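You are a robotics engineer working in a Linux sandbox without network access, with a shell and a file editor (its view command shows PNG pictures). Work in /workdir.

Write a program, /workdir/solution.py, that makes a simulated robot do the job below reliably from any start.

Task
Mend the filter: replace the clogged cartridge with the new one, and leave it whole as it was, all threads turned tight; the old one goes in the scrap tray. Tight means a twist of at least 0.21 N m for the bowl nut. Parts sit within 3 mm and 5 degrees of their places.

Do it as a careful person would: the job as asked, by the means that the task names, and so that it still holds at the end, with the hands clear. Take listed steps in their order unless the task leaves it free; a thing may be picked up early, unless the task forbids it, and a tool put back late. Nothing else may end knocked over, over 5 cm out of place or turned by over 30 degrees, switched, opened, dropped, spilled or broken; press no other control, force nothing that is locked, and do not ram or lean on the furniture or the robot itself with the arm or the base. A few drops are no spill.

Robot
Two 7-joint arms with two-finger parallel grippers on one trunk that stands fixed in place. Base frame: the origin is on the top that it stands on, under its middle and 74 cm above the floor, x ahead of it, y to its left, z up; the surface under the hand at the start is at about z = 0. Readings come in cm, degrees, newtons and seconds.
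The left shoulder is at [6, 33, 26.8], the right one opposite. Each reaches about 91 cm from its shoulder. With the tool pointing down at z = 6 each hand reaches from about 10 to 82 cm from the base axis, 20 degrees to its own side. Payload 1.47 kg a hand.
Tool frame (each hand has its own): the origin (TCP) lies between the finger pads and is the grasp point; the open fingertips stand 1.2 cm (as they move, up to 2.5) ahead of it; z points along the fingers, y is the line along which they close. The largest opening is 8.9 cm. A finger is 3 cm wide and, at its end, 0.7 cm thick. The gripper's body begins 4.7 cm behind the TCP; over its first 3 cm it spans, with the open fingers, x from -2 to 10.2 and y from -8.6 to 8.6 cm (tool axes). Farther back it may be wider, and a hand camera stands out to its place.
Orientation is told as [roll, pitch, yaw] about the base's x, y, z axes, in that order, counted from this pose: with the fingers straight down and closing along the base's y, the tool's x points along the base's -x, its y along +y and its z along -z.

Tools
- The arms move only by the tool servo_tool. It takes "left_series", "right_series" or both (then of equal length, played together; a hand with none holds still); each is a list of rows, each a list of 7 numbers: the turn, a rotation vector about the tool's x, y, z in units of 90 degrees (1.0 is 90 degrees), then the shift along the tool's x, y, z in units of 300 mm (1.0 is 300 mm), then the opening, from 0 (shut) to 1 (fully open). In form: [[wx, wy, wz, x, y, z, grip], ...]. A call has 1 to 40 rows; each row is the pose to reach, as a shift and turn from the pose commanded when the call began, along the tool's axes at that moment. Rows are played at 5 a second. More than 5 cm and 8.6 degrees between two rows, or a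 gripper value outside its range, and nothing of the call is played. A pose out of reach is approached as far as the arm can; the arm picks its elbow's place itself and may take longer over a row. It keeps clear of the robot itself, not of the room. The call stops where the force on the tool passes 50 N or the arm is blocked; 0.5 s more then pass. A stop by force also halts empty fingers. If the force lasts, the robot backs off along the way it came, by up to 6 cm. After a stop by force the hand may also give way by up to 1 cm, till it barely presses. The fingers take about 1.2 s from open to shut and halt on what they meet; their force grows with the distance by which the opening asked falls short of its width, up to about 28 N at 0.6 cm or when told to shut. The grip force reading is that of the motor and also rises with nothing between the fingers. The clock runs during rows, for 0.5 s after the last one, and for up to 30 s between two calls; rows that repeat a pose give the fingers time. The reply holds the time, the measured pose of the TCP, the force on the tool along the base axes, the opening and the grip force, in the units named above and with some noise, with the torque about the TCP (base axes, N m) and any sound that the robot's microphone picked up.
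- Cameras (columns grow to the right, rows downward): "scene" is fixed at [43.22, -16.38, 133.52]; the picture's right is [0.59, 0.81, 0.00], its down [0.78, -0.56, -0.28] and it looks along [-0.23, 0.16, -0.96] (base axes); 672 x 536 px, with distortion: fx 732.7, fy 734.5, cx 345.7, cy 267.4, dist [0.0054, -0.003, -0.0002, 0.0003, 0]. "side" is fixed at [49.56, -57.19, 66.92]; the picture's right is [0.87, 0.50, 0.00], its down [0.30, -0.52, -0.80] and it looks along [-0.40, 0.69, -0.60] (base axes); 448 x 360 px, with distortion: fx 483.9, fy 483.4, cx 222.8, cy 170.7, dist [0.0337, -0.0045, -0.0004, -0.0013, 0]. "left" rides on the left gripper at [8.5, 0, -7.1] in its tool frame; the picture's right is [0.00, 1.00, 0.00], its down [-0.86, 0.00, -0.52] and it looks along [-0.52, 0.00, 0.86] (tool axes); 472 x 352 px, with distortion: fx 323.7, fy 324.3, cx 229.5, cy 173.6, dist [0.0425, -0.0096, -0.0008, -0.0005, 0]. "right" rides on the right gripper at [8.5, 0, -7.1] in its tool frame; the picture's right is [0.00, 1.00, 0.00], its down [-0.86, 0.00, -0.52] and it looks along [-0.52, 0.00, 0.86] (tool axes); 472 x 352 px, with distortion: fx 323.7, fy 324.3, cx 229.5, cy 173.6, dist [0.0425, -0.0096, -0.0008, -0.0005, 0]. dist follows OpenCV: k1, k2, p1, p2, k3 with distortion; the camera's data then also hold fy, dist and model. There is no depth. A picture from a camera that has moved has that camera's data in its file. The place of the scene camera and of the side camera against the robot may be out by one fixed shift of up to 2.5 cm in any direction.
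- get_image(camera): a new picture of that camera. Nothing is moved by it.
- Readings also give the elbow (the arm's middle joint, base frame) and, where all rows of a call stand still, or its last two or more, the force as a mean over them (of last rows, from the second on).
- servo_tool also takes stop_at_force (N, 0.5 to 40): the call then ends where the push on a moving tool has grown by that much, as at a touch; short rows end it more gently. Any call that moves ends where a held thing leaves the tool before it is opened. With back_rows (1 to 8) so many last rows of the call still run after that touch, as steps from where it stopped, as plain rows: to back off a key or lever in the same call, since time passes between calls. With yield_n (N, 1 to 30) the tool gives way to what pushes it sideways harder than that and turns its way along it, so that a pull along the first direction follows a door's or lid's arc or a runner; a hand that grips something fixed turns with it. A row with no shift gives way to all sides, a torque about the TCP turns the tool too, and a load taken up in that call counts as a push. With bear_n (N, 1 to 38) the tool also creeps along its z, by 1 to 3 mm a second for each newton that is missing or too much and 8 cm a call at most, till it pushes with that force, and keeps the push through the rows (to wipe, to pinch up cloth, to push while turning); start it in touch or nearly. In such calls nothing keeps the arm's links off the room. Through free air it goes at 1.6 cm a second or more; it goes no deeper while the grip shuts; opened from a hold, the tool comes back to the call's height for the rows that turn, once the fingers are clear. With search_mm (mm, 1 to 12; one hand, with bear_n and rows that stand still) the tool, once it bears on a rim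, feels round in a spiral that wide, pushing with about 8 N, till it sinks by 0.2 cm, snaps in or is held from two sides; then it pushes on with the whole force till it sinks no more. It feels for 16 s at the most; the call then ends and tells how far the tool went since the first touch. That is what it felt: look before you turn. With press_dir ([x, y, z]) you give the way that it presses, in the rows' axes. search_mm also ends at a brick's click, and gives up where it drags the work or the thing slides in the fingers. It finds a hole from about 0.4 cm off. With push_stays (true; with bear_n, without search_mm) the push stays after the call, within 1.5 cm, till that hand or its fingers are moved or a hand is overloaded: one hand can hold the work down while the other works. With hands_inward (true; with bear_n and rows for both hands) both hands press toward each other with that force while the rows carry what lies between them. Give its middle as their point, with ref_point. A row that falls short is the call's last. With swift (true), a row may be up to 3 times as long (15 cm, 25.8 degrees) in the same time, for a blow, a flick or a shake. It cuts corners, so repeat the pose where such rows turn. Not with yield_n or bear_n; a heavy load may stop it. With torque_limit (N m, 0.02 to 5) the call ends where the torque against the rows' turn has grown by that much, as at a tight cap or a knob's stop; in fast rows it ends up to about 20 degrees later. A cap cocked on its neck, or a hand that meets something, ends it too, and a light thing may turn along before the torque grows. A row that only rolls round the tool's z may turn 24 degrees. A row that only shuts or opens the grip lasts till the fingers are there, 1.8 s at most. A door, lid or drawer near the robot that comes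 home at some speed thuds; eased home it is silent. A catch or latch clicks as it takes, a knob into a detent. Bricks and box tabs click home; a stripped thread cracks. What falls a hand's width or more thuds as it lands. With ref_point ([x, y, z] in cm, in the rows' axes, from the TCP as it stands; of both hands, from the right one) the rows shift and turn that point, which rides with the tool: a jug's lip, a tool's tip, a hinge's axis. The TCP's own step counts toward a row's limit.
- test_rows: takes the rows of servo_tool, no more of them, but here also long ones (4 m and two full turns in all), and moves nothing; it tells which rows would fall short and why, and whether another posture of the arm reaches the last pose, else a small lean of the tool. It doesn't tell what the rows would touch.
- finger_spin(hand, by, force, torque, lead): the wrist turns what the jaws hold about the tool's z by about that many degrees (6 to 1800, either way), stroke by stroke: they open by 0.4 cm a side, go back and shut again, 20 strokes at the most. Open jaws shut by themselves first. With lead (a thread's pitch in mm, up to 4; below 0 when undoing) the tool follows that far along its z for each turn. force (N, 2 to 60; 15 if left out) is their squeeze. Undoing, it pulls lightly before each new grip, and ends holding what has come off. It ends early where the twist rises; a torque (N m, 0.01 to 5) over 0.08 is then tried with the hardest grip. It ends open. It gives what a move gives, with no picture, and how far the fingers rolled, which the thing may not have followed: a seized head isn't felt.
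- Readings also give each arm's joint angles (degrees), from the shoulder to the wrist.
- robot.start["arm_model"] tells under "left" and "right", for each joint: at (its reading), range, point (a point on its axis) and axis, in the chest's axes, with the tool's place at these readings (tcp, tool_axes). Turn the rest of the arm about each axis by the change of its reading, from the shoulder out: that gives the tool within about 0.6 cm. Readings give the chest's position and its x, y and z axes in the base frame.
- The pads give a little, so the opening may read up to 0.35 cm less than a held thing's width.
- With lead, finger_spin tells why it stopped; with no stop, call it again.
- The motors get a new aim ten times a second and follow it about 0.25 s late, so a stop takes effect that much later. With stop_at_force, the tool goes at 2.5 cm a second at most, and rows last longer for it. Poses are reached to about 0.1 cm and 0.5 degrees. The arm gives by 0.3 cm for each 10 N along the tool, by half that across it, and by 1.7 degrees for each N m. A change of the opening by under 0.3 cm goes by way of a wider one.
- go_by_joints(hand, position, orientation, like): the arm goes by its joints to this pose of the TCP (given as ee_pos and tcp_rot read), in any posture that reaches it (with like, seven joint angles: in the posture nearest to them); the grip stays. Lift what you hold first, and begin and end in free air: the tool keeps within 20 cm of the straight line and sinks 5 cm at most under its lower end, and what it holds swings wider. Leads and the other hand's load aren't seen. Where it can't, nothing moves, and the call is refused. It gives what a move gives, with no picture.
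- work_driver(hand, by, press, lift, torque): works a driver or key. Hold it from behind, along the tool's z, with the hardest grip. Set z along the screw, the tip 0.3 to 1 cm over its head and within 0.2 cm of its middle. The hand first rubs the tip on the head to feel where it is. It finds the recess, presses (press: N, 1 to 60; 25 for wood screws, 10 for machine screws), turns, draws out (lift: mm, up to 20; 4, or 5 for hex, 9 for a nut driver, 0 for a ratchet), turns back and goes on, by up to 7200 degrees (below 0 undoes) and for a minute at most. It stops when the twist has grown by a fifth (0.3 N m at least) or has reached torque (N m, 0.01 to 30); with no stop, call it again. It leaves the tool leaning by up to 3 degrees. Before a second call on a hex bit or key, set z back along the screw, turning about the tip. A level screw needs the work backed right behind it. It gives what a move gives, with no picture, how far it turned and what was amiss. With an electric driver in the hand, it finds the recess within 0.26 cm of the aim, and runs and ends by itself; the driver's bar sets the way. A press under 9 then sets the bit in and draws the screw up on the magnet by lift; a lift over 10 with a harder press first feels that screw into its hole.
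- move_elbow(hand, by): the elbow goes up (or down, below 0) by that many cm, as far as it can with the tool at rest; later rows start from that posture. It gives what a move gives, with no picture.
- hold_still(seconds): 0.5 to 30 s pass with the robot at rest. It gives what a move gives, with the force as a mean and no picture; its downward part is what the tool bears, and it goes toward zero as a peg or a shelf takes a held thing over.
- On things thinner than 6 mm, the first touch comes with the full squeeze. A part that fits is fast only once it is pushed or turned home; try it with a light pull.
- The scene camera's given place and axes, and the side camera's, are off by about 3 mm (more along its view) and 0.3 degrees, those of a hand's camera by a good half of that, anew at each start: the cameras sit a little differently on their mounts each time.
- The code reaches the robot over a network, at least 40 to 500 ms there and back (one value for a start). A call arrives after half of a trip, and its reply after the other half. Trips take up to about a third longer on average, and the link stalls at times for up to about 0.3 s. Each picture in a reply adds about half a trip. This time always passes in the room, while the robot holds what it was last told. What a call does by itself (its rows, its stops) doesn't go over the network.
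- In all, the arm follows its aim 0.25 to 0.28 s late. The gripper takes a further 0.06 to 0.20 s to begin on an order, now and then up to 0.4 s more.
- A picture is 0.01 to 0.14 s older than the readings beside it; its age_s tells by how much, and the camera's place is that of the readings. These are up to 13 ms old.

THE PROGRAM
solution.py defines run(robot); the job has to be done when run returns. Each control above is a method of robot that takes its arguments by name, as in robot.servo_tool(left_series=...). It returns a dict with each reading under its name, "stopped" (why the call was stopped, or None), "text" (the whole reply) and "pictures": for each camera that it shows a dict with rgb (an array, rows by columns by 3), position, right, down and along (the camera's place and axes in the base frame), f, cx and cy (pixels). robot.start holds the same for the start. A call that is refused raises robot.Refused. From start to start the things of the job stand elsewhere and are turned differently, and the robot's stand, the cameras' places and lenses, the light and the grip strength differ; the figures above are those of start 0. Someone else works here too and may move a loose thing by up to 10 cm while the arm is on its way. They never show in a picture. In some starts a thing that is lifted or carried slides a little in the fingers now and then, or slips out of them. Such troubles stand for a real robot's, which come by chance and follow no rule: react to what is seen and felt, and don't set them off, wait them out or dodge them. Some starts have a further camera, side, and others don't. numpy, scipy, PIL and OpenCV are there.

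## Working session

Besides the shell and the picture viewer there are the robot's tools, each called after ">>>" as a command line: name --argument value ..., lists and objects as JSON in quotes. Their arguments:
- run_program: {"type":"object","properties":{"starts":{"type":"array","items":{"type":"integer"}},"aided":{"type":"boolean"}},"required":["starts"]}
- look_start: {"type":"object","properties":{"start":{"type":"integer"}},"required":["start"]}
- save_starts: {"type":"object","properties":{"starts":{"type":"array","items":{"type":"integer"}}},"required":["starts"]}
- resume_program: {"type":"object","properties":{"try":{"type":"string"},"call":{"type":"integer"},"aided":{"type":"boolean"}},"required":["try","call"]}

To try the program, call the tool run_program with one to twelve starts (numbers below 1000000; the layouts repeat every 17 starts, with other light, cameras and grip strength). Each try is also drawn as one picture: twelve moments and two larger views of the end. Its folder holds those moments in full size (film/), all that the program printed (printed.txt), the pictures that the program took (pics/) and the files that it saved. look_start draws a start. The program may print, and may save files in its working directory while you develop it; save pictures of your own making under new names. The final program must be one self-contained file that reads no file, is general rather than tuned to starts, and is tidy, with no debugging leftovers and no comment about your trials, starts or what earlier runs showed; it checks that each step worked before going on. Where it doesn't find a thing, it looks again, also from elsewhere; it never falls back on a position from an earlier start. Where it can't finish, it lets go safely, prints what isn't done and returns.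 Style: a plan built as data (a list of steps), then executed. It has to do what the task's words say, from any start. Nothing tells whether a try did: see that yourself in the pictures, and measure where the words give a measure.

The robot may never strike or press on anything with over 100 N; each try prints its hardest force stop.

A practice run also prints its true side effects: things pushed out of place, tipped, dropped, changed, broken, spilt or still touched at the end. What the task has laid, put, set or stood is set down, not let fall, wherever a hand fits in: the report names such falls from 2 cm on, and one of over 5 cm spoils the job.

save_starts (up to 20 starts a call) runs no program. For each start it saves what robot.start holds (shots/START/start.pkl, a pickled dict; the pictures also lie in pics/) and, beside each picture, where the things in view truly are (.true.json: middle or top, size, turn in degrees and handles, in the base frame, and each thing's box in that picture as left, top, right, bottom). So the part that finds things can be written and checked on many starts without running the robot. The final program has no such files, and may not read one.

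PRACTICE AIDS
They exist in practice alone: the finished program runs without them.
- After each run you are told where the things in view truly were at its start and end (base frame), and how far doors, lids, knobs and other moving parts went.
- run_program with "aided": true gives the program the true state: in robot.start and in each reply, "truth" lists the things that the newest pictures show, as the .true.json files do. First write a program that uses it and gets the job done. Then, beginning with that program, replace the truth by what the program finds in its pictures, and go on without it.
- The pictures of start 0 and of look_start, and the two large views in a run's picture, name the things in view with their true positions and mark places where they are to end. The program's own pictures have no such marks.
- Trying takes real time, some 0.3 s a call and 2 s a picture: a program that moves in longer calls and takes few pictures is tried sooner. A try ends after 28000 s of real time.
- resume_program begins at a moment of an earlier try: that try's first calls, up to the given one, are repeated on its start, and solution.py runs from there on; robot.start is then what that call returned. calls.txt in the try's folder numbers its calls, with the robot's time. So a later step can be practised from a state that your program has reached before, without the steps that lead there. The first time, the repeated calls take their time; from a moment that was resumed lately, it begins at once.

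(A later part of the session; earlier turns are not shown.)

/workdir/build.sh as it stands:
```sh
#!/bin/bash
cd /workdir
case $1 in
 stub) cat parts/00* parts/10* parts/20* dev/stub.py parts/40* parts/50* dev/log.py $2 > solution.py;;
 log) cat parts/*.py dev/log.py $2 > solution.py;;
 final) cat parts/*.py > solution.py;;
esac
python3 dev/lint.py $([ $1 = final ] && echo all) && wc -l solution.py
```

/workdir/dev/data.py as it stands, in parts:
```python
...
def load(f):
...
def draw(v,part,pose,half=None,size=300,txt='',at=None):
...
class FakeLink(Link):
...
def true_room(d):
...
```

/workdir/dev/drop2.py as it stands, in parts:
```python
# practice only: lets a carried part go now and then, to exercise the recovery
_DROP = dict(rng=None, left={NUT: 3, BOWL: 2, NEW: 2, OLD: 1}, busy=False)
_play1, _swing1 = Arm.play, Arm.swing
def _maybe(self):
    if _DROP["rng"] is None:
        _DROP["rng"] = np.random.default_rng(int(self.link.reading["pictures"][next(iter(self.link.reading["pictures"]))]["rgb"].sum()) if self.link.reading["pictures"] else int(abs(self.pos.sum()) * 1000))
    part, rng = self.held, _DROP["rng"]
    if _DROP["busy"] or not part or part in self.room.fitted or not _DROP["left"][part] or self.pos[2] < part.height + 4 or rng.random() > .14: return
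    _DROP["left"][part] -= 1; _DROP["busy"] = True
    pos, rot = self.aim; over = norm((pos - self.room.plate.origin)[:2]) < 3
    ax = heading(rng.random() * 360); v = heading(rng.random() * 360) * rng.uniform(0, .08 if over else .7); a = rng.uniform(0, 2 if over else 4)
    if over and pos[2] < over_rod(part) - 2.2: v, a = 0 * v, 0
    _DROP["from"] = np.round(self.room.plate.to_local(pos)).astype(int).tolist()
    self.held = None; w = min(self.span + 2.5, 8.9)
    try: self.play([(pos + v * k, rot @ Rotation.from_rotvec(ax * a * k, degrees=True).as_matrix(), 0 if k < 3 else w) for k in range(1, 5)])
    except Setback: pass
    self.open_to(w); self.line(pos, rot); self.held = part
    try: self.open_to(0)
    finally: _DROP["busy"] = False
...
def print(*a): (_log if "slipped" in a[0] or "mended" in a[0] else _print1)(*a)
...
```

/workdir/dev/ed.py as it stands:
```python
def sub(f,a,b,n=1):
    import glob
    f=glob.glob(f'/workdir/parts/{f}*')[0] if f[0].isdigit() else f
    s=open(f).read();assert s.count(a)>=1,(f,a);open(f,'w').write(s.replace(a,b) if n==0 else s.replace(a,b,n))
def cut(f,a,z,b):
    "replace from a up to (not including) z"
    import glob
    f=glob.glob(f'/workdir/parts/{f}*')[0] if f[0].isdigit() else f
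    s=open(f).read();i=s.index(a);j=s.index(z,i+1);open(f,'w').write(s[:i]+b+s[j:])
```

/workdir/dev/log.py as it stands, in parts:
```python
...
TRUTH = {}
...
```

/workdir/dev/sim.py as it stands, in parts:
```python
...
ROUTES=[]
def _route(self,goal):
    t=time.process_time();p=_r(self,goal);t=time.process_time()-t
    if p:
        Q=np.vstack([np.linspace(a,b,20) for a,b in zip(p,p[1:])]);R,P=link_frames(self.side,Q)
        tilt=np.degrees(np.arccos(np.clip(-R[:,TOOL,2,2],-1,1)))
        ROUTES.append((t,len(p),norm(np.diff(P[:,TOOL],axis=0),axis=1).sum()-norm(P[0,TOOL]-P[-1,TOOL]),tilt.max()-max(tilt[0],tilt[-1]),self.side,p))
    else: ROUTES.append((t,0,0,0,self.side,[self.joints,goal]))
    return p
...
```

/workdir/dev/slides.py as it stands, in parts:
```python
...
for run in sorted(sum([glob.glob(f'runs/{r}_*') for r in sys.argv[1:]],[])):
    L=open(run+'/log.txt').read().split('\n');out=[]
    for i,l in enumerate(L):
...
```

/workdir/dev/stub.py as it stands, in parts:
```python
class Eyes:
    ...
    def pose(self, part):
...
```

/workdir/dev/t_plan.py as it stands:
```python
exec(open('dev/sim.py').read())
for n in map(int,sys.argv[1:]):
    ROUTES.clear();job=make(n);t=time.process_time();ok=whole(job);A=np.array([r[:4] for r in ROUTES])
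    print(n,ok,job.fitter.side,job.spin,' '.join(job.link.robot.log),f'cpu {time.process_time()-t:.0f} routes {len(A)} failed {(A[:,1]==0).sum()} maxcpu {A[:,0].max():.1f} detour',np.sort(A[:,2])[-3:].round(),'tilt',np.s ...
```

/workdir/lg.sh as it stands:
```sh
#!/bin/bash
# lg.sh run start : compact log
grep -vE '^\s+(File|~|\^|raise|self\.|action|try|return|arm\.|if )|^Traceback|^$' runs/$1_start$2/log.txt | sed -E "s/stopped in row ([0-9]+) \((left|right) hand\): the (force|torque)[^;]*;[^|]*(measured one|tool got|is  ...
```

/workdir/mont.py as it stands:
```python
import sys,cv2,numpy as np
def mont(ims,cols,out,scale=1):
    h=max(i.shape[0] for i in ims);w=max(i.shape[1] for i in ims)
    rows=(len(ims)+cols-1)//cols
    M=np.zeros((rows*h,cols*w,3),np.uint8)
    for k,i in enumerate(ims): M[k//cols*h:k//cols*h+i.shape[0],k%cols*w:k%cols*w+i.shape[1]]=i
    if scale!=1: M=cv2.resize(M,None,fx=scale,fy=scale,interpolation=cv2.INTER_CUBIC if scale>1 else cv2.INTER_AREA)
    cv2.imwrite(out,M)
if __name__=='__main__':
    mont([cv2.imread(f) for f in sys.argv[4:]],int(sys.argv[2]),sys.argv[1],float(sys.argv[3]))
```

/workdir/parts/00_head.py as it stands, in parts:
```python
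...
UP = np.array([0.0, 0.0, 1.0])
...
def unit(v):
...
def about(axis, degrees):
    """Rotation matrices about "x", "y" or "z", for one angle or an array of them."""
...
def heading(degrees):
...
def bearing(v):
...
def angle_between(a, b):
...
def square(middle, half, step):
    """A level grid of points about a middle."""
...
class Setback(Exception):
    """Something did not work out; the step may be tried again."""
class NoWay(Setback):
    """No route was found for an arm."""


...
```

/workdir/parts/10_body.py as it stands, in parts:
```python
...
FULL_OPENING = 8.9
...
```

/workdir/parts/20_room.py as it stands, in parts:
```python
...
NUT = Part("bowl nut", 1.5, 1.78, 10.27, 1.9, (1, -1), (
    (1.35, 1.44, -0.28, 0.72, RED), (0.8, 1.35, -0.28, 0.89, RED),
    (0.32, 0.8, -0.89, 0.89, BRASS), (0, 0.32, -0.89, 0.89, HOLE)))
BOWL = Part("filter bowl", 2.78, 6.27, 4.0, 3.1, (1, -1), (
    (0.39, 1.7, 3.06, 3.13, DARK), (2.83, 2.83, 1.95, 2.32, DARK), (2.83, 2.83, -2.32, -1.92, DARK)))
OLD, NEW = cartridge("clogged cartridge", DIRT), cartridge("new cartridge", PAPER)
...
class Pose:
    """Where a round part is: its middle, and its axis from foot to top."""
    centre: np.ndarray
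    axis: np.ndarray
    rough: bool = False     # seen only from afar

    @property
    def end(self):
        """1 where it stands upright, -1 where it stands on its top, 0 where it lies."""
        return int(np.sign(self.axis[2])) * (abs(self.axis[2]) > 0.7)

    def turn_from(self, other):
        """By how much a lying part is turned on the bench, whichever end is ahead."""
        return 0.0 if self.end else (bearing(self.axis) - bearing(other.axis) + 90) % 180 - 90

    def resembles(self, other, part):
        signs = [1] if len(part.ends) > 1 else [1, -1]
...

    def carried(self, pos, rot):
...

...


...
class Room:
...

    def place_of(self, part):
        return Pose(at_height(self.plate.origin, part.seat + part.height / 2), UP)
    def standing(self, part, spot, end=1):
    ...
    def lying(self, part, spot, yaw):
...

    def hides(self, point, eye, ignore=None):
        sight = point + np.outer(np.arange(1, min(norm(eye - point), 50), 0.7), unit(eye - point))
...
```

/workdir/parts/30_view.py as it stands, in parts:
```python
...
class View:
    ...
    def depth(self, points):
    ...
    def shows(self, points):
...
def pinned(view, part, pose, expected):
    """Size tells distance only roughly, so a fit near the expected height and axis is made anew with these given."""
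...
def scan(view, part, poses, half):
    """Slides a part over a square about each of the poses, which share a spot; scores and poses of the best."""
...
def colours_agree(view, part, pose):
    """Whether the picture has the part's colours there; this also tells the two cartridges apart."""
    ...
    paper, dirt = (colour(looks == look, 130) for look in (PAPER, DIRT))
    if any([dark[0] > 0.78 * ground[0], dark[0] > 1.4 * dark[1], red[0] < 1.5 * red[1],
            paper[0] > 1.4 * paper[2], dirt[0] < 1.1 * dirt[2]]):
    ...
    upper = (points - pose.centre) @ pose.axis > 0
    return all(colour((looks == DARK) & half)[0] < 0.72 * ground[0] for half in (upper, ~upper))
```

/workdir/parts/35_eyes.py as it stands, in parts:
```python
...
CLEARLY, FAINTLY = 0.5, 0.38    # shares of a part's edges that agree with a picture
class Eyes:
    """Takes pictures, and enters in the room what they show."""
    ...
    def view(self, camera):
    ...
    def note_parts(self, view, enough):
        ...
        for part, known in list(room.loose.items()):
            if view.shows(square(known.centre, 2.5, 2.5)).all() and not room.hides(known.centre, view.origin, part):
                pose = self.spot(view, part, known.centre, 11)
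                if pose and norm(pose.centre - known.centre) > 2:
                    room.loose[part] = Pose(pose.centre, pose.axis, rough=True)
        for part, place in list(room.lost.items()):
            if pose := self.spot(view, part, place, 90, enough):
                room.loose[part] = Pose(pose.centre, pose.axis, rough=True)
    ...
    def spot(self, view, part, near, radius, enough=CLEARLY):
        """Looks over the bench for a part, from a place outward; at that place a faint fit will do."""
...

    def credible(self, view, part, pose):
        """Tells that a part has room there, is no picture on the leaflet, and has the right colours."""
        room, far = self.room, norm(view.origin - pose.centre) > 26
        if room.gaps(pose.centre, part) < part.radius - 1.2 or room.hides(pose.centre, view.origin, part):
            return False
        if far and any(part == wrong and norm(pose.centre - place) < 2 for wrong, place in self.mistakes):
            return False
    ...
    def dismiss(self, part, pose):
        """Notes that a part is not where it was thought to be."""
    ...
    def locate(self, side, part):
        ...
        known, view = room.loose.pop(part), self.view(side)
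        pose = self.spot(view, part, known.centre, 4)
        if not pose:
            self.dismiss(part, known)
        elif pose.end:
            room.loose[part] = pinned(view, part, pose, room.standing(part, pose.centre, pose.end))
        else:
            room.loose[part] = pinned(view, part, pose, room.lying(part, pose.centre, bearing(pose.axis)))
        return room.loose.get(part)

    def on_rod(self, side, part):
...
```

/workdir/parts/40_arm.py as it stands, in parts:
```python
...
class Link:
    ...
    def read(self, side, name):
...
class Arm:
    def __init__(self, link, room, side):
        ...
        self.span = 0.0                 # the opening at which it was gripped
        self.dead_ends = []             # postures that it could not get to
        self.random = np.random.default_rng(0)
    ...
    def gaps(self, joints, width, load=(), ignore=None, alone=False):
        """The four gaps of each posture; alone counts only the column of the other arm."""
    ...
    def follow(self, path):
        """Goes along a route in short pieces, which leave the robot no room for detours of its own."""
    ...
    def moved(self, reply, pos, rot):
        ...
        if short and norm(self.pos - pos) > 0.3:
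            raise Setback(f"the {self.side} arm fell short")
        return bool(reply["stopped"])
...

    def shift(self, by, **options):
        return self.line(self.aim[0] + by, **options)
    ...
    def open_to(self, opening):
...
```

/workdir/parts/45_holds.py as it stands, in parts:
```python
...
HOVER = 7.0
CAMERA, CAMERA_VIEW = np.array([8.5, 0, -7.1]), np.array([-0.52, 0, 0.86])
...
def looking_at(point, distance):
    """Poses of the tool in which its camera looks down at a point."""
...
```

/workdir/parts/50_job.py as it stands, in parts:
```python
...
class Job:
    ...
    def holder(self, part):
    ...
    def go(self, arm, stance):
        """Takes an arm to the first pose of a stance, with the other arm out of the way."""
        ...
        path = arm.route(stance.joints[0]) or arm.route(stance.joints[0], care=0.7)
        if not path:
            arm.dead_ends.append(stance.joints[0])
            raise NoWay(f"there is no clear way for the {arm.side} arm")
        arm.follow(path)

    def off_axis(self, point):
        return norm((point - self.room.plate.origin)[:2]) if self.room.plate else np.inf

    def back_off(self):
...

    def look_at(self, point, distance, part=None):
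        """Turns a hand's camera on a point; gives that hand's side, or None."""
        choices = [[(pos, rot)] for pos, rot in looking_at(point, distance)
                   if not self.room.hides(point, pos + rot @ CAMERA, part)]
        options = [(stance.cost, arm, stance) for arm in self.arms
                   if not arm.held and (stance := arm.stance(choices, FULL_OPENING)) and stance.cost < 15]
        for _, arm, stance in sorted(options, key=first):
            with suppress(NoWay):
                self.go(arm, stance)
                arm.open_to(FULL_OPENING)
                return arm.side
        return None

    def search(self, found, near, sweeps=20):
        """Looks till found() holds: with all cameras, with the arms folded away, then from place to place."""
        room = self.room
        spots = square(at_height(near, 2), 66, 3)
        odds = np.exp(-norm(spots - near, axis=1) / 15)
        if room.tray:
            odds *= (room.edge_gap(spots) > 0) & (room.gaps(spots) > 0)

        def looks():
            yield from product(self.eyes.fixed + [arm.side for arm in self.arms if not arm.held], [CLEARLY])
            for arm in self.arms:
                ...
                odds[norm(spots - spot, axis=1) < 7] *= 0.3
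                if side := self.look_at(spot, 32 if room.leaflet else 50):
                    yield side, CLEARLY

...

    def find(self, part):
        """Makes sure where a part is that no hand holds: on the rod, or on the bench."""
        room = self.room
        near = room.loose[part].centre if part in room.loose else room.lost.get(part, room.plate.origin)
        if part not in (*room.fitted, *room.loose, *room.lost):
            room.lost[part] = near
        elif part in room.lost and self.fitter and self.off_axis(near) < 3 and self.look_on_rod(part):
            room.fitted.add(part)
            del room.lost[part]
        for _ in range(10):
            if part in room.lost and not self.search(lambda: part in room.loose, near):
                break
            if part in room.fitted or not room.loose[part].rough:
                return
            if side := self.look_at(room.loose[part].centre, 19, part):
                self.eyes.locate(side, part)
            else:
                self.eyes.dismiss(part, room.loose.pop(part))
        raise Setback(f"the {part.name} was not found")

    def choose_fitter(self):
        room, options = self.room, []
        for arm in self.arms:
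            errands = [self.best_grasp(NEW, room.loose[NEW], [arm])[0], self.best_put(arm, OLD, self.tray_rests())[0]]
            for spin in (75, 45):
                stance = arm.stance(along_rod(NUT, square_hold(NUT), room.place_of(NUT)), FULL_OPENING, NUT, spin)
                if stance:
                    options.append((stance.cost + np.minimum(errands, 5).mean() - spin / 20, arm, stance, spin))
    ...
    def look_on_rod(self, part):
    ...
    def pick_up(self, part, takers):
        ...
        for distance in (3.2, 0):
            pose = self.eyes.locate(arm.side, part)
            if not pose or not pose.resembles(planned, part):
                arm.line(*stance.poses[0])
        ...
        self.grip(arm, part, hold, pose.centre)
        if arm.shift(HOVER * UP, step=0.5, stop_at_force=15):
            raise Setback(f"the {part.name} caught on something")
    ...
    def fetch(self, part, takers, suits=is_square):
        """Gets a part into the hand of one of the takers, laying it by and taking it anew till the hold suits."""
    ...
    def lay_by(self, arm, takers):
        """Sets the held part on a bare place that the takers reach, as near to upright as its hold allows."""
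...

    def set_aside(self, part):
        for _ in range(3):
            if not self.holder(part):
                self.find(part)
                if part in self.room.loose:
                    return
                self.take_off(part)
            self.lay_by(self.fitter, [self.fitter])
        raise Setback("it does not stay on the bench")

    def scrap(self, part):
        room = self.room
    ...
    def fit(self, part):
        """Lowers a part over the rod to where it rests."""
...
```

View /workdir/v/a.png

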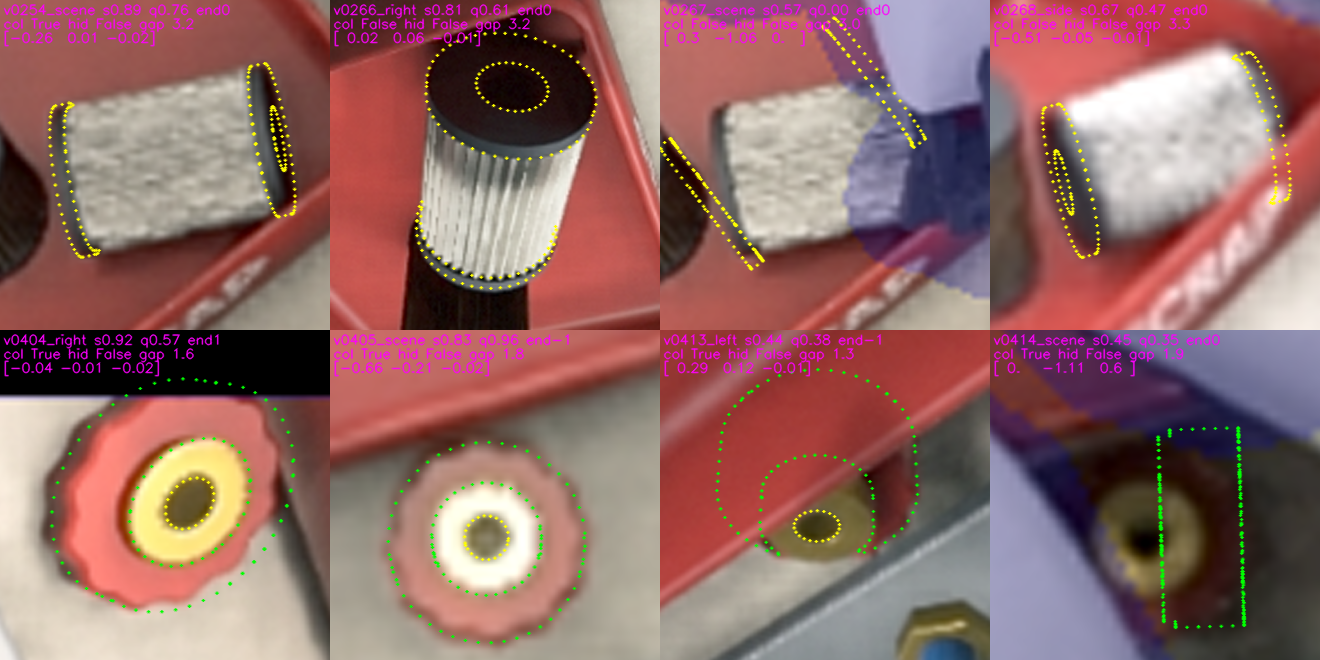

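```bash
cd /workdir && cp -r parts parts_old2 && cat > /tmp/e.py <<'E'
exec(open('dev/ed.py').read())
sub('20','''    def turn_from(self''','''    @property
    def aloft(self):
        """Whether it is too high to rest on the bench."""
        return self.centre[2] > 4.5

    def turn_from(self''')
cut('20','    def hides(self','    def shift(self','''    def sight_gap(self, point, eye, ignore=None):
        """By how much the line from an eye to a point clears what stands in the room."""
        reach = np.arange(1, min(norm(eye - point), 50), 0.5)
        return self.gaps(point + np.outer(reach, unit(eye - point)), ignore).min()

    def hides(self, point, eye, ignore=None):
        return self.sight_gap(point, eye, ignore) < -0.45

''')
sub('30','''    if any([dark[0] > 0.78 * ground[0], dark[0] > 1.4 * dark[1], red[0] < 1.5 * red[1],''','''    light = np.fmax(ground[0], paper[0])
    if any([dark[0] > 0.78 * light, dark[0] > max(1.4 * dark[1], 0.4 * light), red[0] < 1.5 * red[1],''')
sub('30','< 0.72 * ground[0] for half','< 0.72 * light for half')
sub('35','''        if far and any(part == wrong and norm(pose.centre - place) < 2 for wrong, place in self.mistakes):''','''        if far and sum(part == wrong and norm(pose.centre - place) < 2 for wrong, place in self.mistakes) > 1:''')
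sub('35','''            if view.shows(square(known.centre, 2.5, 2.5)).all() and not room.hides(known.centre, view.origin, part):
''','''            hidden = known.aloft or room.hides(known.centre, view.origin, part)
            if view.shows(square(known.centre, 2.5, 2.5)).all() and not hidden:
''')
sub('35','''    def credible(self''','''    def spot_askew(self, view, part, near):
        """Looks closely about a point for a part that may rest on other things, at any slant."""
        axes = [about("z", yaw) @ about("y", tilt) @ UP for tilt in np.linspace(0, 180, 10)[:5 * len(part.ends)]
                for yaw in np.linspace(0, 360, 1 + int(18 * heading(tilt)[1]), endpoint=False)]
        found = [guess for rise in (-1.5, 0, 1.5, 3)
                 for guess in scan(view, part, [Pose(near + rise * UP, axis) for axis in axes], 3.5)]
        fits = [fit(view, part, pose, (0.5, 0.7, 10), 0.6) for _, pose in sorted(found, key=first)[-15:]]
        fits = [(quality, pose) for quality, pose in fits if quality > CLEARLY and self.credible(view, part, pose)]
        return max(fits, key=first, default=(0, None))[1]

    def credible(self''')
E
python3 /tmp/e.py; cat > /tmp/t.py <<'E'
exec(open('dev/data.py').read())
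ims=[]
for run,lo in (('026_start204',320),('026_start206',166)):
    fs=[f for f in sorted(glob.glob(f'runs/{run}/v*.pkl')) if int(f.split('/v')[-1][:4])>=lo and ('left' in f or 'right' in f)];k=0
    for f in fs:
        d=load(f);room=true_room(d);part=BOWL;room.fitted.discard(part);e=Eyes(FakeLink(d),room);v=e.view(d['camera']);c=np.array(d['truth'][part.name]['centre'])
        if not v.shows(c[None])[0] or v.depth(c)>36: continue
        e.credible=lambda v,p,ps:colours_agree(v,p,ps)
        t=time.time();p=e.spot_askew(v,part,room.place_of(part).centre+UP);t=time.time()-t
        ims.append(draw(v,part,p,size=330,at=c,txt=f'{f.split("/")[-1][:-4]} {t:.1f}s d{v.depth(c):.0f}'+(f' q{fit(v,part,p,(.5,.7,10))[0]:.2f}\n{p.centre-c} {angle_between(p.axis,UP):.0f}' if p else '')));k+=1
        if k==4: break
cv2.imwrite('v/a.png',np.vstack([np.hstack((ims[k:k+4]+[ims[0]*0]*4)[:4]) for k in range(0,len(ims),4)]))
E
python3 /tmp/t.py
```

```text
(no output)
```

View /workdir/v/a.png

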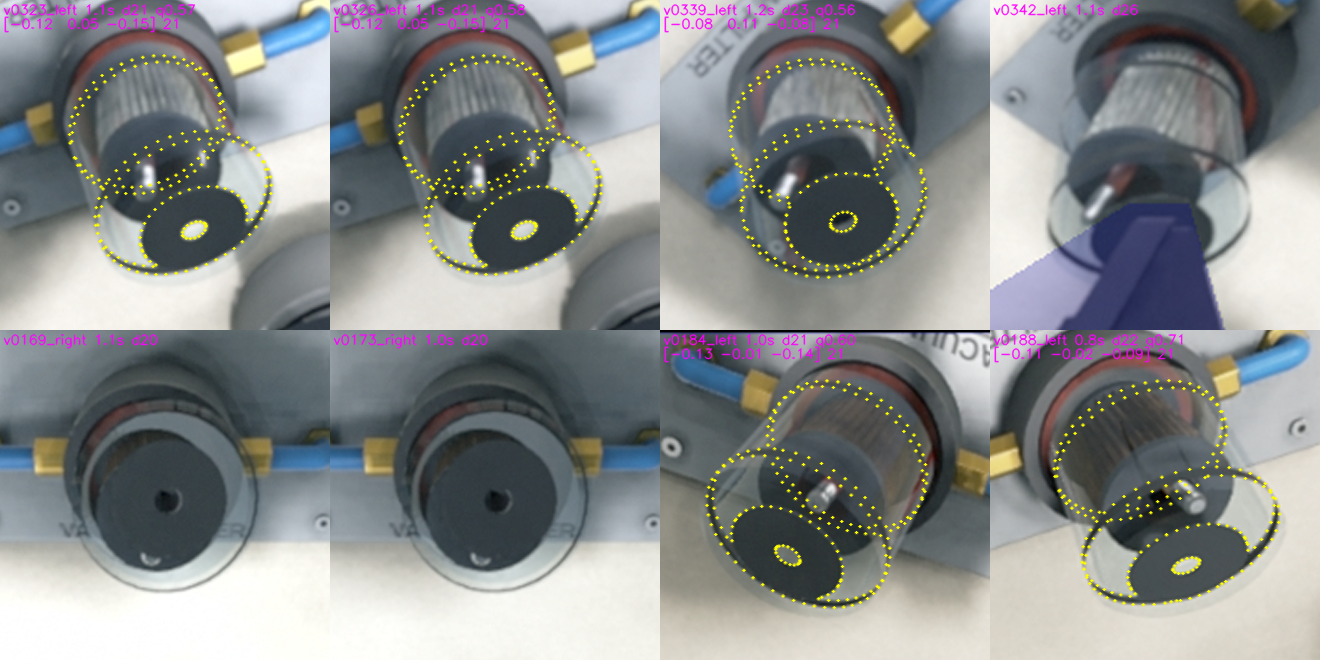

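```bash
cd /workdir && cat > /tmp/e.py <<'E'
exec(open('dev/ed.py').read())
sub('35','''        if room.gaps(pose.centre, part) < part.radius - 1.2 or room.hides(pose.centre, view.origin, part):
            return False
''','''        buried = room.gaps(pose.centre, part) < part.radius - 1.2 or room.hides(pose.centre, view.origin, part)
        if (buried and not pose.aloft) or pose.centre[2] < min(part.radius, part.height / 2) - 0.6:
            return False
''')
sub('35','''        pose = self.spot(view, part, known.centre, 4)
''','''        pose = None if known.aloft else self.spot(view, part, known.centre, 4)
        pose = pose or self.spot_askew(view, part, known.centre)
''')
sub('35','''        if not pose:
            self.dismiss(part, known)
        elif pose.end:
            room.loose[part] = pinned(view, part, pose, room.standing(part, pose.centre, pose.end))
        else:
            room.loose[part] = pinned(view, part, pose, room.lying(part, pose.centre, bearing(pose.axis)))
        return room.loose.get(part)
''','''        if not pose:
            self.dismiss(part, known)
        elif pose.end:
            room.enter(part, pinned(view, part, pose, room.standing(part, pose.centre, pose.end)))
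        else:
            room.enter(part, pinned(view, part, pose, room.lying(part, pose.centre, bearing(pose.axis))))
        return room.loose.get(part)
''')
sub('35','''                    room.loose[part] = Pose(pose.centre, pose.axis, rough=True)
        for part, place''','''                    room.enter(part, Pose(pose.centre, pose.axis, rough=True))
        for part, place''')
sub('35','''                room.loose[part] = Pose(pose.centre, pose.axis, rough=True)
                del room.lost[part]
''','''                room.enter(part, Pose(pose.centre, pose.axis, rough=True))
''')
sub('20','''    def place_of(self''','''    def enter(self, part, pose):
        self.loose[part] = pose
        self.lost.pop(part, None)

    def place_of(self''')
sub('40','''raise Setback(f"the {self.side} arm fell short")''','''raise NoWay(f"the {self.side} arm fell short")''')
sub('00','"""No route was found for an arm."""','"""An arm could not get to a place."""')
sub('50','''        if not path:
            arm.dead_ends.append(stance.joints[0])
            raise NoWay(f"there is no clear way for the {arm.side} arm")
        arm.follow(path)
''','''        try:
            if not path:
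                raise NoWay(f"there is no clear way for the {arm.side} arm")
            arm.follow(path)
        except NoWay:
            arm.dead_ends.append(stance.joints[0])
            raise
''')
sub('40','# postures that it could not get to','# postures that it could not get to, or from which it saw nothing')
cut('50','    def look_at(self','    def search(self','''    def look_at(self, point, distance, part=None):
        """Turns a hand's camera on a point, along a wide open line if it can be; gives that arm, or None."""
        sights = [(self.room.sight_gap(point, pos + rot @ CAMERA, part), [(pos, rot)])
                  for pos, rot in looking_at(point, distance)]
        for least in (min(0.6, max(map(first, sights)) - 0.3), -0.45):
            choices = [poses for gap, poses in sights if gap > least]
            options = [(stance.cost, arm, stance) for arm in self.arms
                       if not arm.held and (stance := arm.stance(choices, FULL_OPENING)) and stance.cost < 15]
            for _, arm, stance in sorted(options, key=first):
                with suppress(NoWay):
                    self.go(arm, stance)
                    arm.open_to(FULL_OPENING)
                    return arm
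        return None

    def locate(self, arm, part):
        """Takes a close look at a loose part; where it does not show, the next look will be from elsewhere."""
        pose = self.eyes.locate(arm.side, part)
        if not pose:
            arm.dead_ends.append(arm.joints)
        return pose

''')
sub('50','''                if side := self.look_at(spot, 32 if room.leaflet else 50):
                    yield side, CLEARLY''','''                if arm := self.look_at(spot, 32 if room.leaflet else 50):
                    yield arm.side, CLEARLY''')
cut('50','    def find(self, part)','    def choose_fitter','''    def find(self, part):
        """Makes sure where a part is that no hand holds: on the rod, askew on the filter, or on the bench."""
        room, hunches = self.room, []
        near = room.loose[part].centre if part in room.loose else room.lost.get(part, room.plate.origin)
        if part not in (*room.fitted, *room.loose, *room.lost):
            room.lost[part] = near
        elif part in room.lost and self.fitter and self.off_axis(near) < 6:
            if self.look_on_rod(part):
                room.fitted.add(part)
                del room.lost[part]
            hunches = [Pose(room.place_of(part).centre + UP, UP, rough=True)] * 3
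        for _ in range(14):
            if part in room.lost and hunches:
                room.enter(part, hunches.pop())
            if part in room.lost and not self.search(lambda: part in room.loose, near):
                break
            if part in room.fitted or not room.loose[part].rough:
                return
            if arm := self.look_at(room.loose[part].centre, 19, part):
                self.locate(arm, part)
            else:
                self.eyes.dismiss(part, room.loose.pop(part))
        room.loose.pop(part, None)
        room.lost[part] = room.plate.origin
        raise Setback(f"the {part.name} was not found")

''')
sub('50','''            pose = self.eyes.locate(arm.side, part)
            if not pose or''','''            pose = self.locate(arm, part)
            if not pose or''')
sub('50','''        if arm.shift(HOVER * UP, step=0.5, stop_at_force=15):''','''        if arm.shift((HOVER + 3 * pose.aloft) * UP, step=0.5, stop_at_force=15):''')
cut('50','    def set_aside(self','    def scrap(self','''    def set_aside(self, part):
        for _ in range(3):
            if not self.holder(part):
                self.find(part)
                if part in self.room.loose and not self.room.loose[part].aloft:
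                    return
            self.lay_by(self.fetch(part, self.arms, bool), [self.fitter])
        raise Setback("it does not stay on the bench")

''')
E
python3 /tmp/e.py; sed -i 's/def _route(self,goal):/def _route(self,goal,**k):/; s/p=_r(self,goal);/p=_r(self,goal,**k);/' dev/sim.py; cat > /tmp/t.py <<'E'
exec(open('dev/data.py').read())
import collections
ims=[];R=collections.defaultdict(list)
for f in sorted(glob.glob('runs/02[2356]*/v*t.pkl')):
    d=pickle.load(open(f,'rb'))
    if 'on_rod' not in d['who']: continue
    d=load(f);room=true_room(d);e=Eyes(FakeLink(d),room)
    l=[x for x in open(os.path.dirname(f)+'/log.txt') if x.startswith('   nut')][-1].replace('[',' ').replace(']',' ').split()[1:];l=np.array(l,float)
    room.plate.origin=l[:3];e.mounts[d['camera']]=l[3:];v=e.view(d['camera'])
    top=[p for p in (NUT,BOWL,OLD,NEW) if p in room.fitted]+[None];top=top[0]
    for part in ([top] if top else [])+{NUT:[],BOWL:[NUT],OLD:[BOWL],NEW:[BOWL],None:[OLD,NEW]}[top]:
        q,p=max((fit(v,part,Pose(room.place_of(part).centre+r*UP,UP),(.03,.5,.5)) for r in (0,.7,1.4)),key=first)
        R[part.name,part==top].append((q,p.centre[2]-part.height/2))
        if part!=top and (p:=e.spot_askew(v,part,room.place_of(part).centre+UP)): print(f,part.name,p,d['truth'][part.name]['centre'])
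for k,x in R.items(): x=np.array(x);print(k,len(x),np.percentile(x[:,0],[0,10,50,90,100]),np.percentile(x[:,1],[0,10,50,90,100]))
E
python3 /tmp/t.py
```

```text
('bowl nut', True) 116 [0.81 0.85 0.88 0.91 0.94] [10.24 10.27 10.87 10.9  10.92]
('filter bowl', True) 55 [0.15 0.19 0.52 0.58 0.62] [3.53 3.89 3.99 4.2  5.19]
('bowl nut', False) 55 [0.04 0.05 0.07 0.11 0.15] [10.02 10.11 10.84 11.65 12.04]
('clogged cartridge', True) 23 [0.47 0.52 0.59 0.65 0.67] [3.88 3.95 3.98 4.01 4.09]
('filter bowl', False) 45 [0.11 0.13 0.15 0.17 0.19] [3.58 3.65 4.6  5.25 5.44]
('new cartridge', True) 22 [0.46 0.58 0.63 0.75 0.76] [3.86 3.9  3.96 4.09 4.11]
```

```bash
cd /workdir && (OMP_NUM_THREADS=1 timeout 500 python3 dev/t_plan.py 0 4 2>&1 | tail -5); sed -e 's/or rng.random() > .14: return/or rng.random() > (.3 if norm((self.pos - self.room.plate.origin)[:2]) < 7 else .02): return/; s/rng.uniform(0, .08 if over else .7)/rng.uniform(0, .45 if over else .7)/; s/left={NUT: 3, BOWL: 2, NEW: 2, OLD: 1}/left={NUT: 2, BOWL: 2, NEW: 1, OLD: 1}/' dev/drop2.py > dev/drop3.py; cat >> dev/drop3.py <<'E'
_find1 = Job.find
def _find2(self, part):
    if TRUTH.get(part.name, {"centre": [0, 0, 0]})["centre"][2] < -5: raise KeyboardInterrupt
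    try: _find1(self, part)
    except Setback as e:
        if "not found" in str(e):
            _DROP["nf"] = _DROP.get("nf", 0) + 1
            if _DROP["nf"] > 1: raise KeyboardInterrupt
        raise
Job.find = _find2
_run1 = run
def run(robot):
    try: _run1(robot)
    except KeyboardInterrupt: print("ABORT")
E
./build.sh log dev/drop3.py
```

```text
0 True left 75 l:0 l:0 l:0 l:0 l:0 l:0 cpu 6 routes 19 failed 0 maxcpu 0.5 detour [45. 53. 80.] tilt [59. 60. 60.]
4 True left 75 l:0 l:0 l:0 r:0 l:0 l:0 l:0 cpu 6 routes 23 failed 0 maxcpu 0.4 detour [12. 79. 99.] tilt [20. 67. 89.]
1910 solution.py
```

>>> run_program --starts '[212,213,214,215,216,217,218,220]' --aided true

```text
start 212: the program ran to its end; ended at 1144 s after 722 calls; force stops 0; side effects: none; picture: runs/027_start212/film.png
truly, at the start (base frame, cm): new cartridge middle [18.1, -51.7, 2.8], turned -111.0 degrees; filter bowl middle [24.0, -30.0, 7.2], turned -90.0 degrees; bowl nut middle [24.0, -30.0, 11.2], turned -90.0 degrees; clogged cartridge middle [24.0, -30.0, 6.8], turned -90.0 degrees; scrap top [25.0, -8.0, 0.4], turned -90.0 degrees; scrap tray middle [25.0, -8.0, 1.8], turned -90.0 degrees; vacuum filter leaflet middle [60.7, -41.3, 13.3], turned -109.0 degrees
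truly, at the end (base frame, cm): new cartridge middle [24.0, -30.0, 6.8], turned -54.0 degrees; filter bowl middle [24.0, -29.9, 7.2], turned -51.0 degrees; bowl nut middle [24.0, -30.0, 11.8], turned 12.0 degrees; clogged cartridge middle [24.8, -7.9, 3.2], turned -74.0 degrees; scrap top [25.0, -8.0, 0.4], turned -90.0 degrees
F clogge [0, 0, 20] [0, 0, 8] 0 1 182
F filter [0, 0, 20] [-2, 2, 11] 51 0 283
F filter [0, 0, 20] [-2, 2, 11] 51 0 294
F filter [0, 0, 20] [-2, 2, 11] 51 0 318
F filter [0, 0, 20] [-2, 2, 11] 51 0 344
F filter [0, 0, 20] [-2, 2, 11] 51 0 372
F filter [0, 0, 20] [-2, 1, 11] 46 1 402
F bowl n [0, 0, 16] [37, -19, 2] 90 0 564
F bowl n [1, 4, 18] [-10, 24, 1] 180 -1 630

start 213: the program ran to its end; ended at 1041 s after 434 calls; force stops 0; side effects: none; picture: runs/027_start213/film.png
truly, at the start (base frame, cm): new cartridge middle [24.7, 25.8, 2.8], turned 0.0 degrees; filter bowl middle [16.0, 20.0, 7.2], turned 90.0 degrees; bowl nut middle [16.0, 20.0, 11.2], turned 90.0 degrees; clogged cartridge middle [16.0, 20.0, 6.8], turned 90.0 degrees; scrap top [15.0, -2.0, 0.4], turned 90.0 degrees
truly, at the end (base frame, cm): new cartridge middle [24.7, 25.8, 2.8], turned 0.0 degrees; filter bowl middle [16.0, 20.0, 7.2], turned 90.0 degrees; bowl nut middle [6.3, 27.0, 0.9], turned 131.0 degrees; clogged cartridge middle [16.0, 20.0, 6.8], turned 90.0 degrees; scrap top [15.0, -2.0, 0.4], turned 90.0 degrees; vacuum filter leaflet middle [-14.0, 29.5, 13.3], turned 101.0 degrees
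Trying to unscrew the bowl nut and set it aside: the bowl nut was not found.
ABORT

start 214: the program ran to its end; ended at 566 s after 348 calls; force stops 0; side effects: none; picture: runs/027_start214/film.png
truly, at the start (base frame, cm): new cartridge middle [32.9, 4.0, 2.8], turned 108.0 degrees; filter bowl middle [45.0, 11.0, 7.2], turned 180.0 degrees; bowl nut middle [45.0, 11.0, 11.2], turned 180.0 degrees; clogged cartridge middle [45.0, 11.0, 6.8], turned 180.0 degrees; scrap top [67.0, 10.0, 0.4], turned 180.0 degrees; vacuum filter leaflet middle [56.8, -13.4, 13.3], turned -173.0 degrees
truly, at the end (base frame, cm): new cartridge middle [47.6, 25.4, 2.8], turned 10.0 degrees; filter bowl middle [30.9, 25.1, 3.2], turned -173.0 degrees; bowl nut middle [44.2, 27.8, 0.9], turned -93.0 degrees; clogged cartridge middle [66.9, 9.9, 3.2], turned -170.0 degrees; scrap top [67.0, 10.0, 0.4], turned 180.0 degrees
F filter [0, 0, 20] [0, 0, 8] 6 rod 166
F filter [0, 0, 20] [0, 0, 9] 17 1 191
F new ca [0, 0, 20] [12, 11, 2] 90 0 270
F new ca [-1, -3, 19] [-3, -14, 3] 180 0 340
Trying to fit the new cartridge: the new cartridge is out of reach.
Not done: fit the new cartridge; fit the bowl; set the bowl nut on its thread; take the hands clear

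start 215: the program ran to its end; ended at 683 s after 460 calls; force stops 0; side effects: none; picture: runs/027_start215/film.png
truly, at the start (base frame, cm): new cartridge middle [23.2, -44.1, 2.8], turned 162.0 degrees; filter bowl middle [24.0, -30.0, 7.2], turned -90.0 degrees; bowl nut middle [24.0, -30.0, 11.2], turned -90.0 degrees; clogged cartridge middle [24.0, -30.0, 6.8], turned -90.0 degrees; scrap top [25.0, -8.0, 0.4], turned -90.0 degrees; vacuum filter leaflet middle [58.1, -34.7, 13.3], turned -77.0 degrees; scrap tray middle [25.0, -8.0, 1.8], turned -90.0 degrees
truly, at the end (base frame, cm): new cartridge middle [24.0, -29.9, 6.8], turned 153.0 degrees; filter bowl middle [17.8, -36.2, 3.1], turned 11.0 degrees; bowl nut middle [42.6, -28.5, 0.9], turned 9.0 degrees; clogged cartridge middle [24.9, -7.8, 3.2], turned -55.0 degrees; scrap top [25.0, -8.0, 0.4], turned -90.0 degrees; vacuum filter leaflet middle [58.1, -34.7, 13.3], turned -77.0 degrees
F bowl n [0, 0, 17] [-1, 19, 1] 0 1 189
F filter [0, 0, 20] [1, -2, 10] 42 1 215
F filter [1, -1, 22] [6, -6, 3] 97 0 256
F new ca [-3, 6, 19] [-5, 17, 3] 180 1 366
Trying to fit the bowl: the right arm fell short.
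Not done: fit the bowl; set the bowl nut on its thread; take the hands clear

start 216: the program ran to its end; ended at 2066 s after 846 calls; force stops 0; side effects: none; picture: runs/027_start216/film.png
truly, at the start (base frame, cm): new cartridge middle [2.0, -17.4, 2.8], turned -26.0 degrees; filter bowl middle [9.0, -5.0, 7.2], turned -90.0 degrees; bowl nut middle [9.0, -5.0, 11.2], turned -90.0 degrees; clogged cartridge middle [9.0, -5.0, 6.8], turned -90.0 degrees; scrap top [10.0, 17.0, 0.4], turned -90.0 degrees; vacuum filter leaflet middle [40.9, -9.6, 13.3], turned -107.0 degrees; torch middle [53.0, -62.5, 2.2], turned -35.0 degrees
truly, at the end (base frame, cm): new cartridge middle [9.1, -5.0, 6.8], turned -33.0 degrees; filter bowl middle [7.5, -3.6, 10.5], turned -92.0 degrees; bowl nut middle [23.1, -0.9, 0.9], turned -21.0 degrees; clogged cartridge middle [9.8, 17.1, 3.2], turned -65.0 degrees; vacuum filter leaflet middle [40.9, -9.6, 13.3], turned -107.0 degrees; box of nitrile gloves middle [53.0, 52.5, 3.3], turned -15.0 degrees; scrap tray middle [10.0, 17.0, 1.8], turned -90.0 degrees
F clogge [0, 0, 20] [0, 0, 7] 0 rod 274
F new ca [0, 0, 20] [12, -7, 3] 0 1 307
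Trying to fit the bowl: the filter bowl was not found.
ABORT

start 217: the program ran to its end; ended at 568 s after 398 calls; force stops 0; side effects: none; picture: runs/027_start217/film.png
truly, at the start (base frame, cm): new cartridge middle [30.0, 24.1, 2.8], turned 134.0 degrees; filter bowl middle [16.0, 10.0, 7.2], turned 90.0 degrees; bowl nut middle [16.0, 10.0, 11.2], turned 90.0 degrees; clogged cartridge middle [16.0, 10.0, 6.8], turned 90.0 degrees; scrap top [15.0, -12.0, 0.4], turned 90.0 degrees
truly, at the end (base frame, cm): new cartridge middle [16.0, 10.1, 6.8], turned 99.0 degrees; filter bowl middle [16.0, 9.9, 7.2], turned 80.0 degrees; bowl nut middle [16.0, 10.0, 11.8], turned -25.0 degrees; clogged cartridge middle [14.9, -12.4, 3.2], turned 90.0 degrees; scrap top [15.0, -12.0, 0.4], turned 90.0 degrees; scrap tray middle [15.0, -12.0, 1.8], turned 90.0 degrees
F bowl n [0, 0, 17] [-4, -10, 1] 180 -1 287
F bowl n [-3, -12, 10] [-2, -10, 1] 180 -1 313

start 218: the program ran to its end; ended at 852 s after 424 calls; force stops 0; side effects: vf old on the floor; vf old was dropped, not set down; picture: runs/027_start218/film.png
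truly, at the start (base frame, cm): new cartridge middle [19.8, -44.4, 2.8], turned -165.0 degrees; filter bowl middle [19.0, -25.0, 7.2], turned -90.0 degrees; bowl nut middle [19.0, -25.0, 11.2], turned -90.0 degrees; clogged cartridge middle [19.0, -25.0, 6.8], turned -90.0 degrees; scrap top [20.0, -3.0, 0.4], turned -90.0 degrees; vacuum filter leaflet middle [46.0, -33.4, 13.3], turned -92.0 degrees; scrap tray middle [20.0, -3.0, 1.8], turned -90.0 degrees
truly, at the end (base frame, cm): new cartridge middle [19.8, -44.4, 2.8], turned -165.0 degrees; filter bowl middle [37.1, -0.9, 3.2], turned -40.0 degrees; bowl nut middle [5.0, -15.0, 0.9], turned -85.0 degrees; clogged cartridge middle [-63.4, -73.2, -72.0], turned -109.0 degrees; scrap top [19.9, -2.3, 0.4], turned -93.0 degrees; scrap tray middle [19.9, -2.3, 1.8], turned -93.0 degrees; vacuum filter leaflet middle [46.0, -33.4, 13.3], turned -92.0 degrees
F filter [0, 0, 20] [-1, 0, 9] 20 -1 186
Trying to lift off the bowl and set it aside: the filter bowl was not found.
F filter [0, 0, 20] [-1, 0, 9] 20 1 368
F filter [0, 0, 20] [-1, 0, 9] 20 1 383
ABORT

start 220: the program ran to its end; ended at 412 s after 280 calls; force stops 0; side effects: vf new on the floor; picture: runs/027_start220/film.png
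truly, at the start (base frame, cm): new cartridge middle [26.6, -54.4, 2.8], turned 100.0 degrees; filter bowl middle [19.0, -25.0, 7.2], turned -90.0 degrees; bowl nut middle [19.0, -25.0, 11.2], turned -90.0 degrees; clogged cartridge middle [19.0, -25.0, 6.8], turned -90.0 degrees; scrap top [20.0, -3.0, 0.4], turned -90.0 degrees; vacuum filter leaflet middle [46.0, -19.2, 13.3], turned -86.0 degrees; scrap tray middle [20.0, -3.0, 1.8], turned -90.0 degrees
truly, at the end (base frame, cm): new cartridge middle [76.2, 75.2, -72.0], turned -170.0 degrees; filter bowl middle [31.0, -29.0, 3.2], turned -70.0 degrees; bowl nut middle [5.1, -15.1, 0.9], turned -43.0 degrees; clogged cartridge middle [20.2, -2.4, 2.4], turned 45.0 degrees; scrap top [20.0, -2.7, 0.4], turned -91.0 degrees; vacuum filter leaflet middle [46.1, -19.2, 13.3], turned -86.0 degrees; scrap tray middle [20.0, -2.7, 1.8], turned -91.0 degrees
ABORT
```

```bash
cd /workdir && cat > dev/loc.py <<'E'
exec(open('dev/data.py').read())
import re
# loc.py run PART lo hi max ... : draws what each locate call found
ims=[];A=sys.argv[1:]
for run,pn,lo,hi,mx in zip(*[iter(A)]*5):
    part=globals()[pn];L=open(f'runs/{run}/log.txt').read().split('\n');mt={};k=0
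    for i,l in enumerate(L):
        if l.startswith('   nut'): mt={L[i-1].split()[3]:np.array(re.findall(r'-?[\d.]+',l),float)[3:]}
        if l.startswith('   locate') and part.name[:7].strip() in l and int(lo)<=int(L[i-1].split()[0])<=int(hi) and k<int(mx):
            n,_,_,cam=L[i-1].split()[:4];d=load(f'runs/{run}/v{int(n):04d}_{cam}.pkl');e=Eyes(FakeLink(d),true_room(d));e.mounts.update(mt);v=e.view(cam)
            x=np.array(re.findall(r'-?[\d.]+',l),float);p=Pose(x[:3],unit(x[3:])) if len(x) else None;t=d['truth'][part.name];c=np.array(t['centre']);k+=1
            ims.append(draw(v,part,p,size=264,at=c,txt=f'{run[-3:]} {n} {cam} t{t["tilt"]}'+(f' q{fit(v,part,p,(.05,.05,1))[0]:.2f}\n{(p.centre-c).round(1)} {angle_between(p.axis,UP):.0f}' if p else '')))
cv2.imwrite('v/a.png',np.vstack([np.hstack((ims[k:k+5]+[ims[0]*0]*5)[:5]) for k in range(0,len(ims),5)]))
E
python3 dev/loc.py 027_start212 BOWL 275 410 8 027_start214 NEW 330 345 2 027_start216 BOWL 330 600 5 027_start218 BOWL 170 400 5;  ./lg.sh 027 215 | grep -B3 'fell short' | sed -E 's/head pan,tilt: \[[^]]*\]//; s/F\[[^]]*\] T[-0-9.]+ //; s/right hand out of reach,approached as far as the arm can//' | cut -c1-200 | head -14
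```

```text
409 None image right 
 locate right filter -> [ 17.53 -35.95 2.76][-0.39 0.91 -0.12]
410 600.7 servo r [18.11,-37.3,4.9] [-1.3,50.3,-67.8] w7.69/0.0 sf5 : row 5 (row 5: the arm would meet the robot's body; short by 0.4 cm and 0.0 degrees) 
Trying to fit the bowl: the right arm fell short.
--
417 None image right 
 locate right filter -> [ 17.53 -35.96 2.76][-0.39 0.91 -0.12]
418 612.1 servo r [18.12,-37.33,4.8] [-1.3,50.3,-67.8] w7.69/0.0 sf5 : row 5 (row 5: the arm would meet the robot's body; short by 0.5 cm and 0.0 degrees) 
Trying to fit the bowl: the right arm fell short.
--
425 None image right 
 locate right filter -> [ 17.56 -35.96 2.77][-0.39 0.91 -0.12]
426 623.6 servo r [18.24,-37.2,4.75] [-1.3,50.3,-67.8] w7.69/0.1 sf5 : row 5 (row 5: the arm would meet the robot's body; short by 0.4 cm and 0.0 degrees) 
Trying to fit the bowl: the right arm fell short.
```

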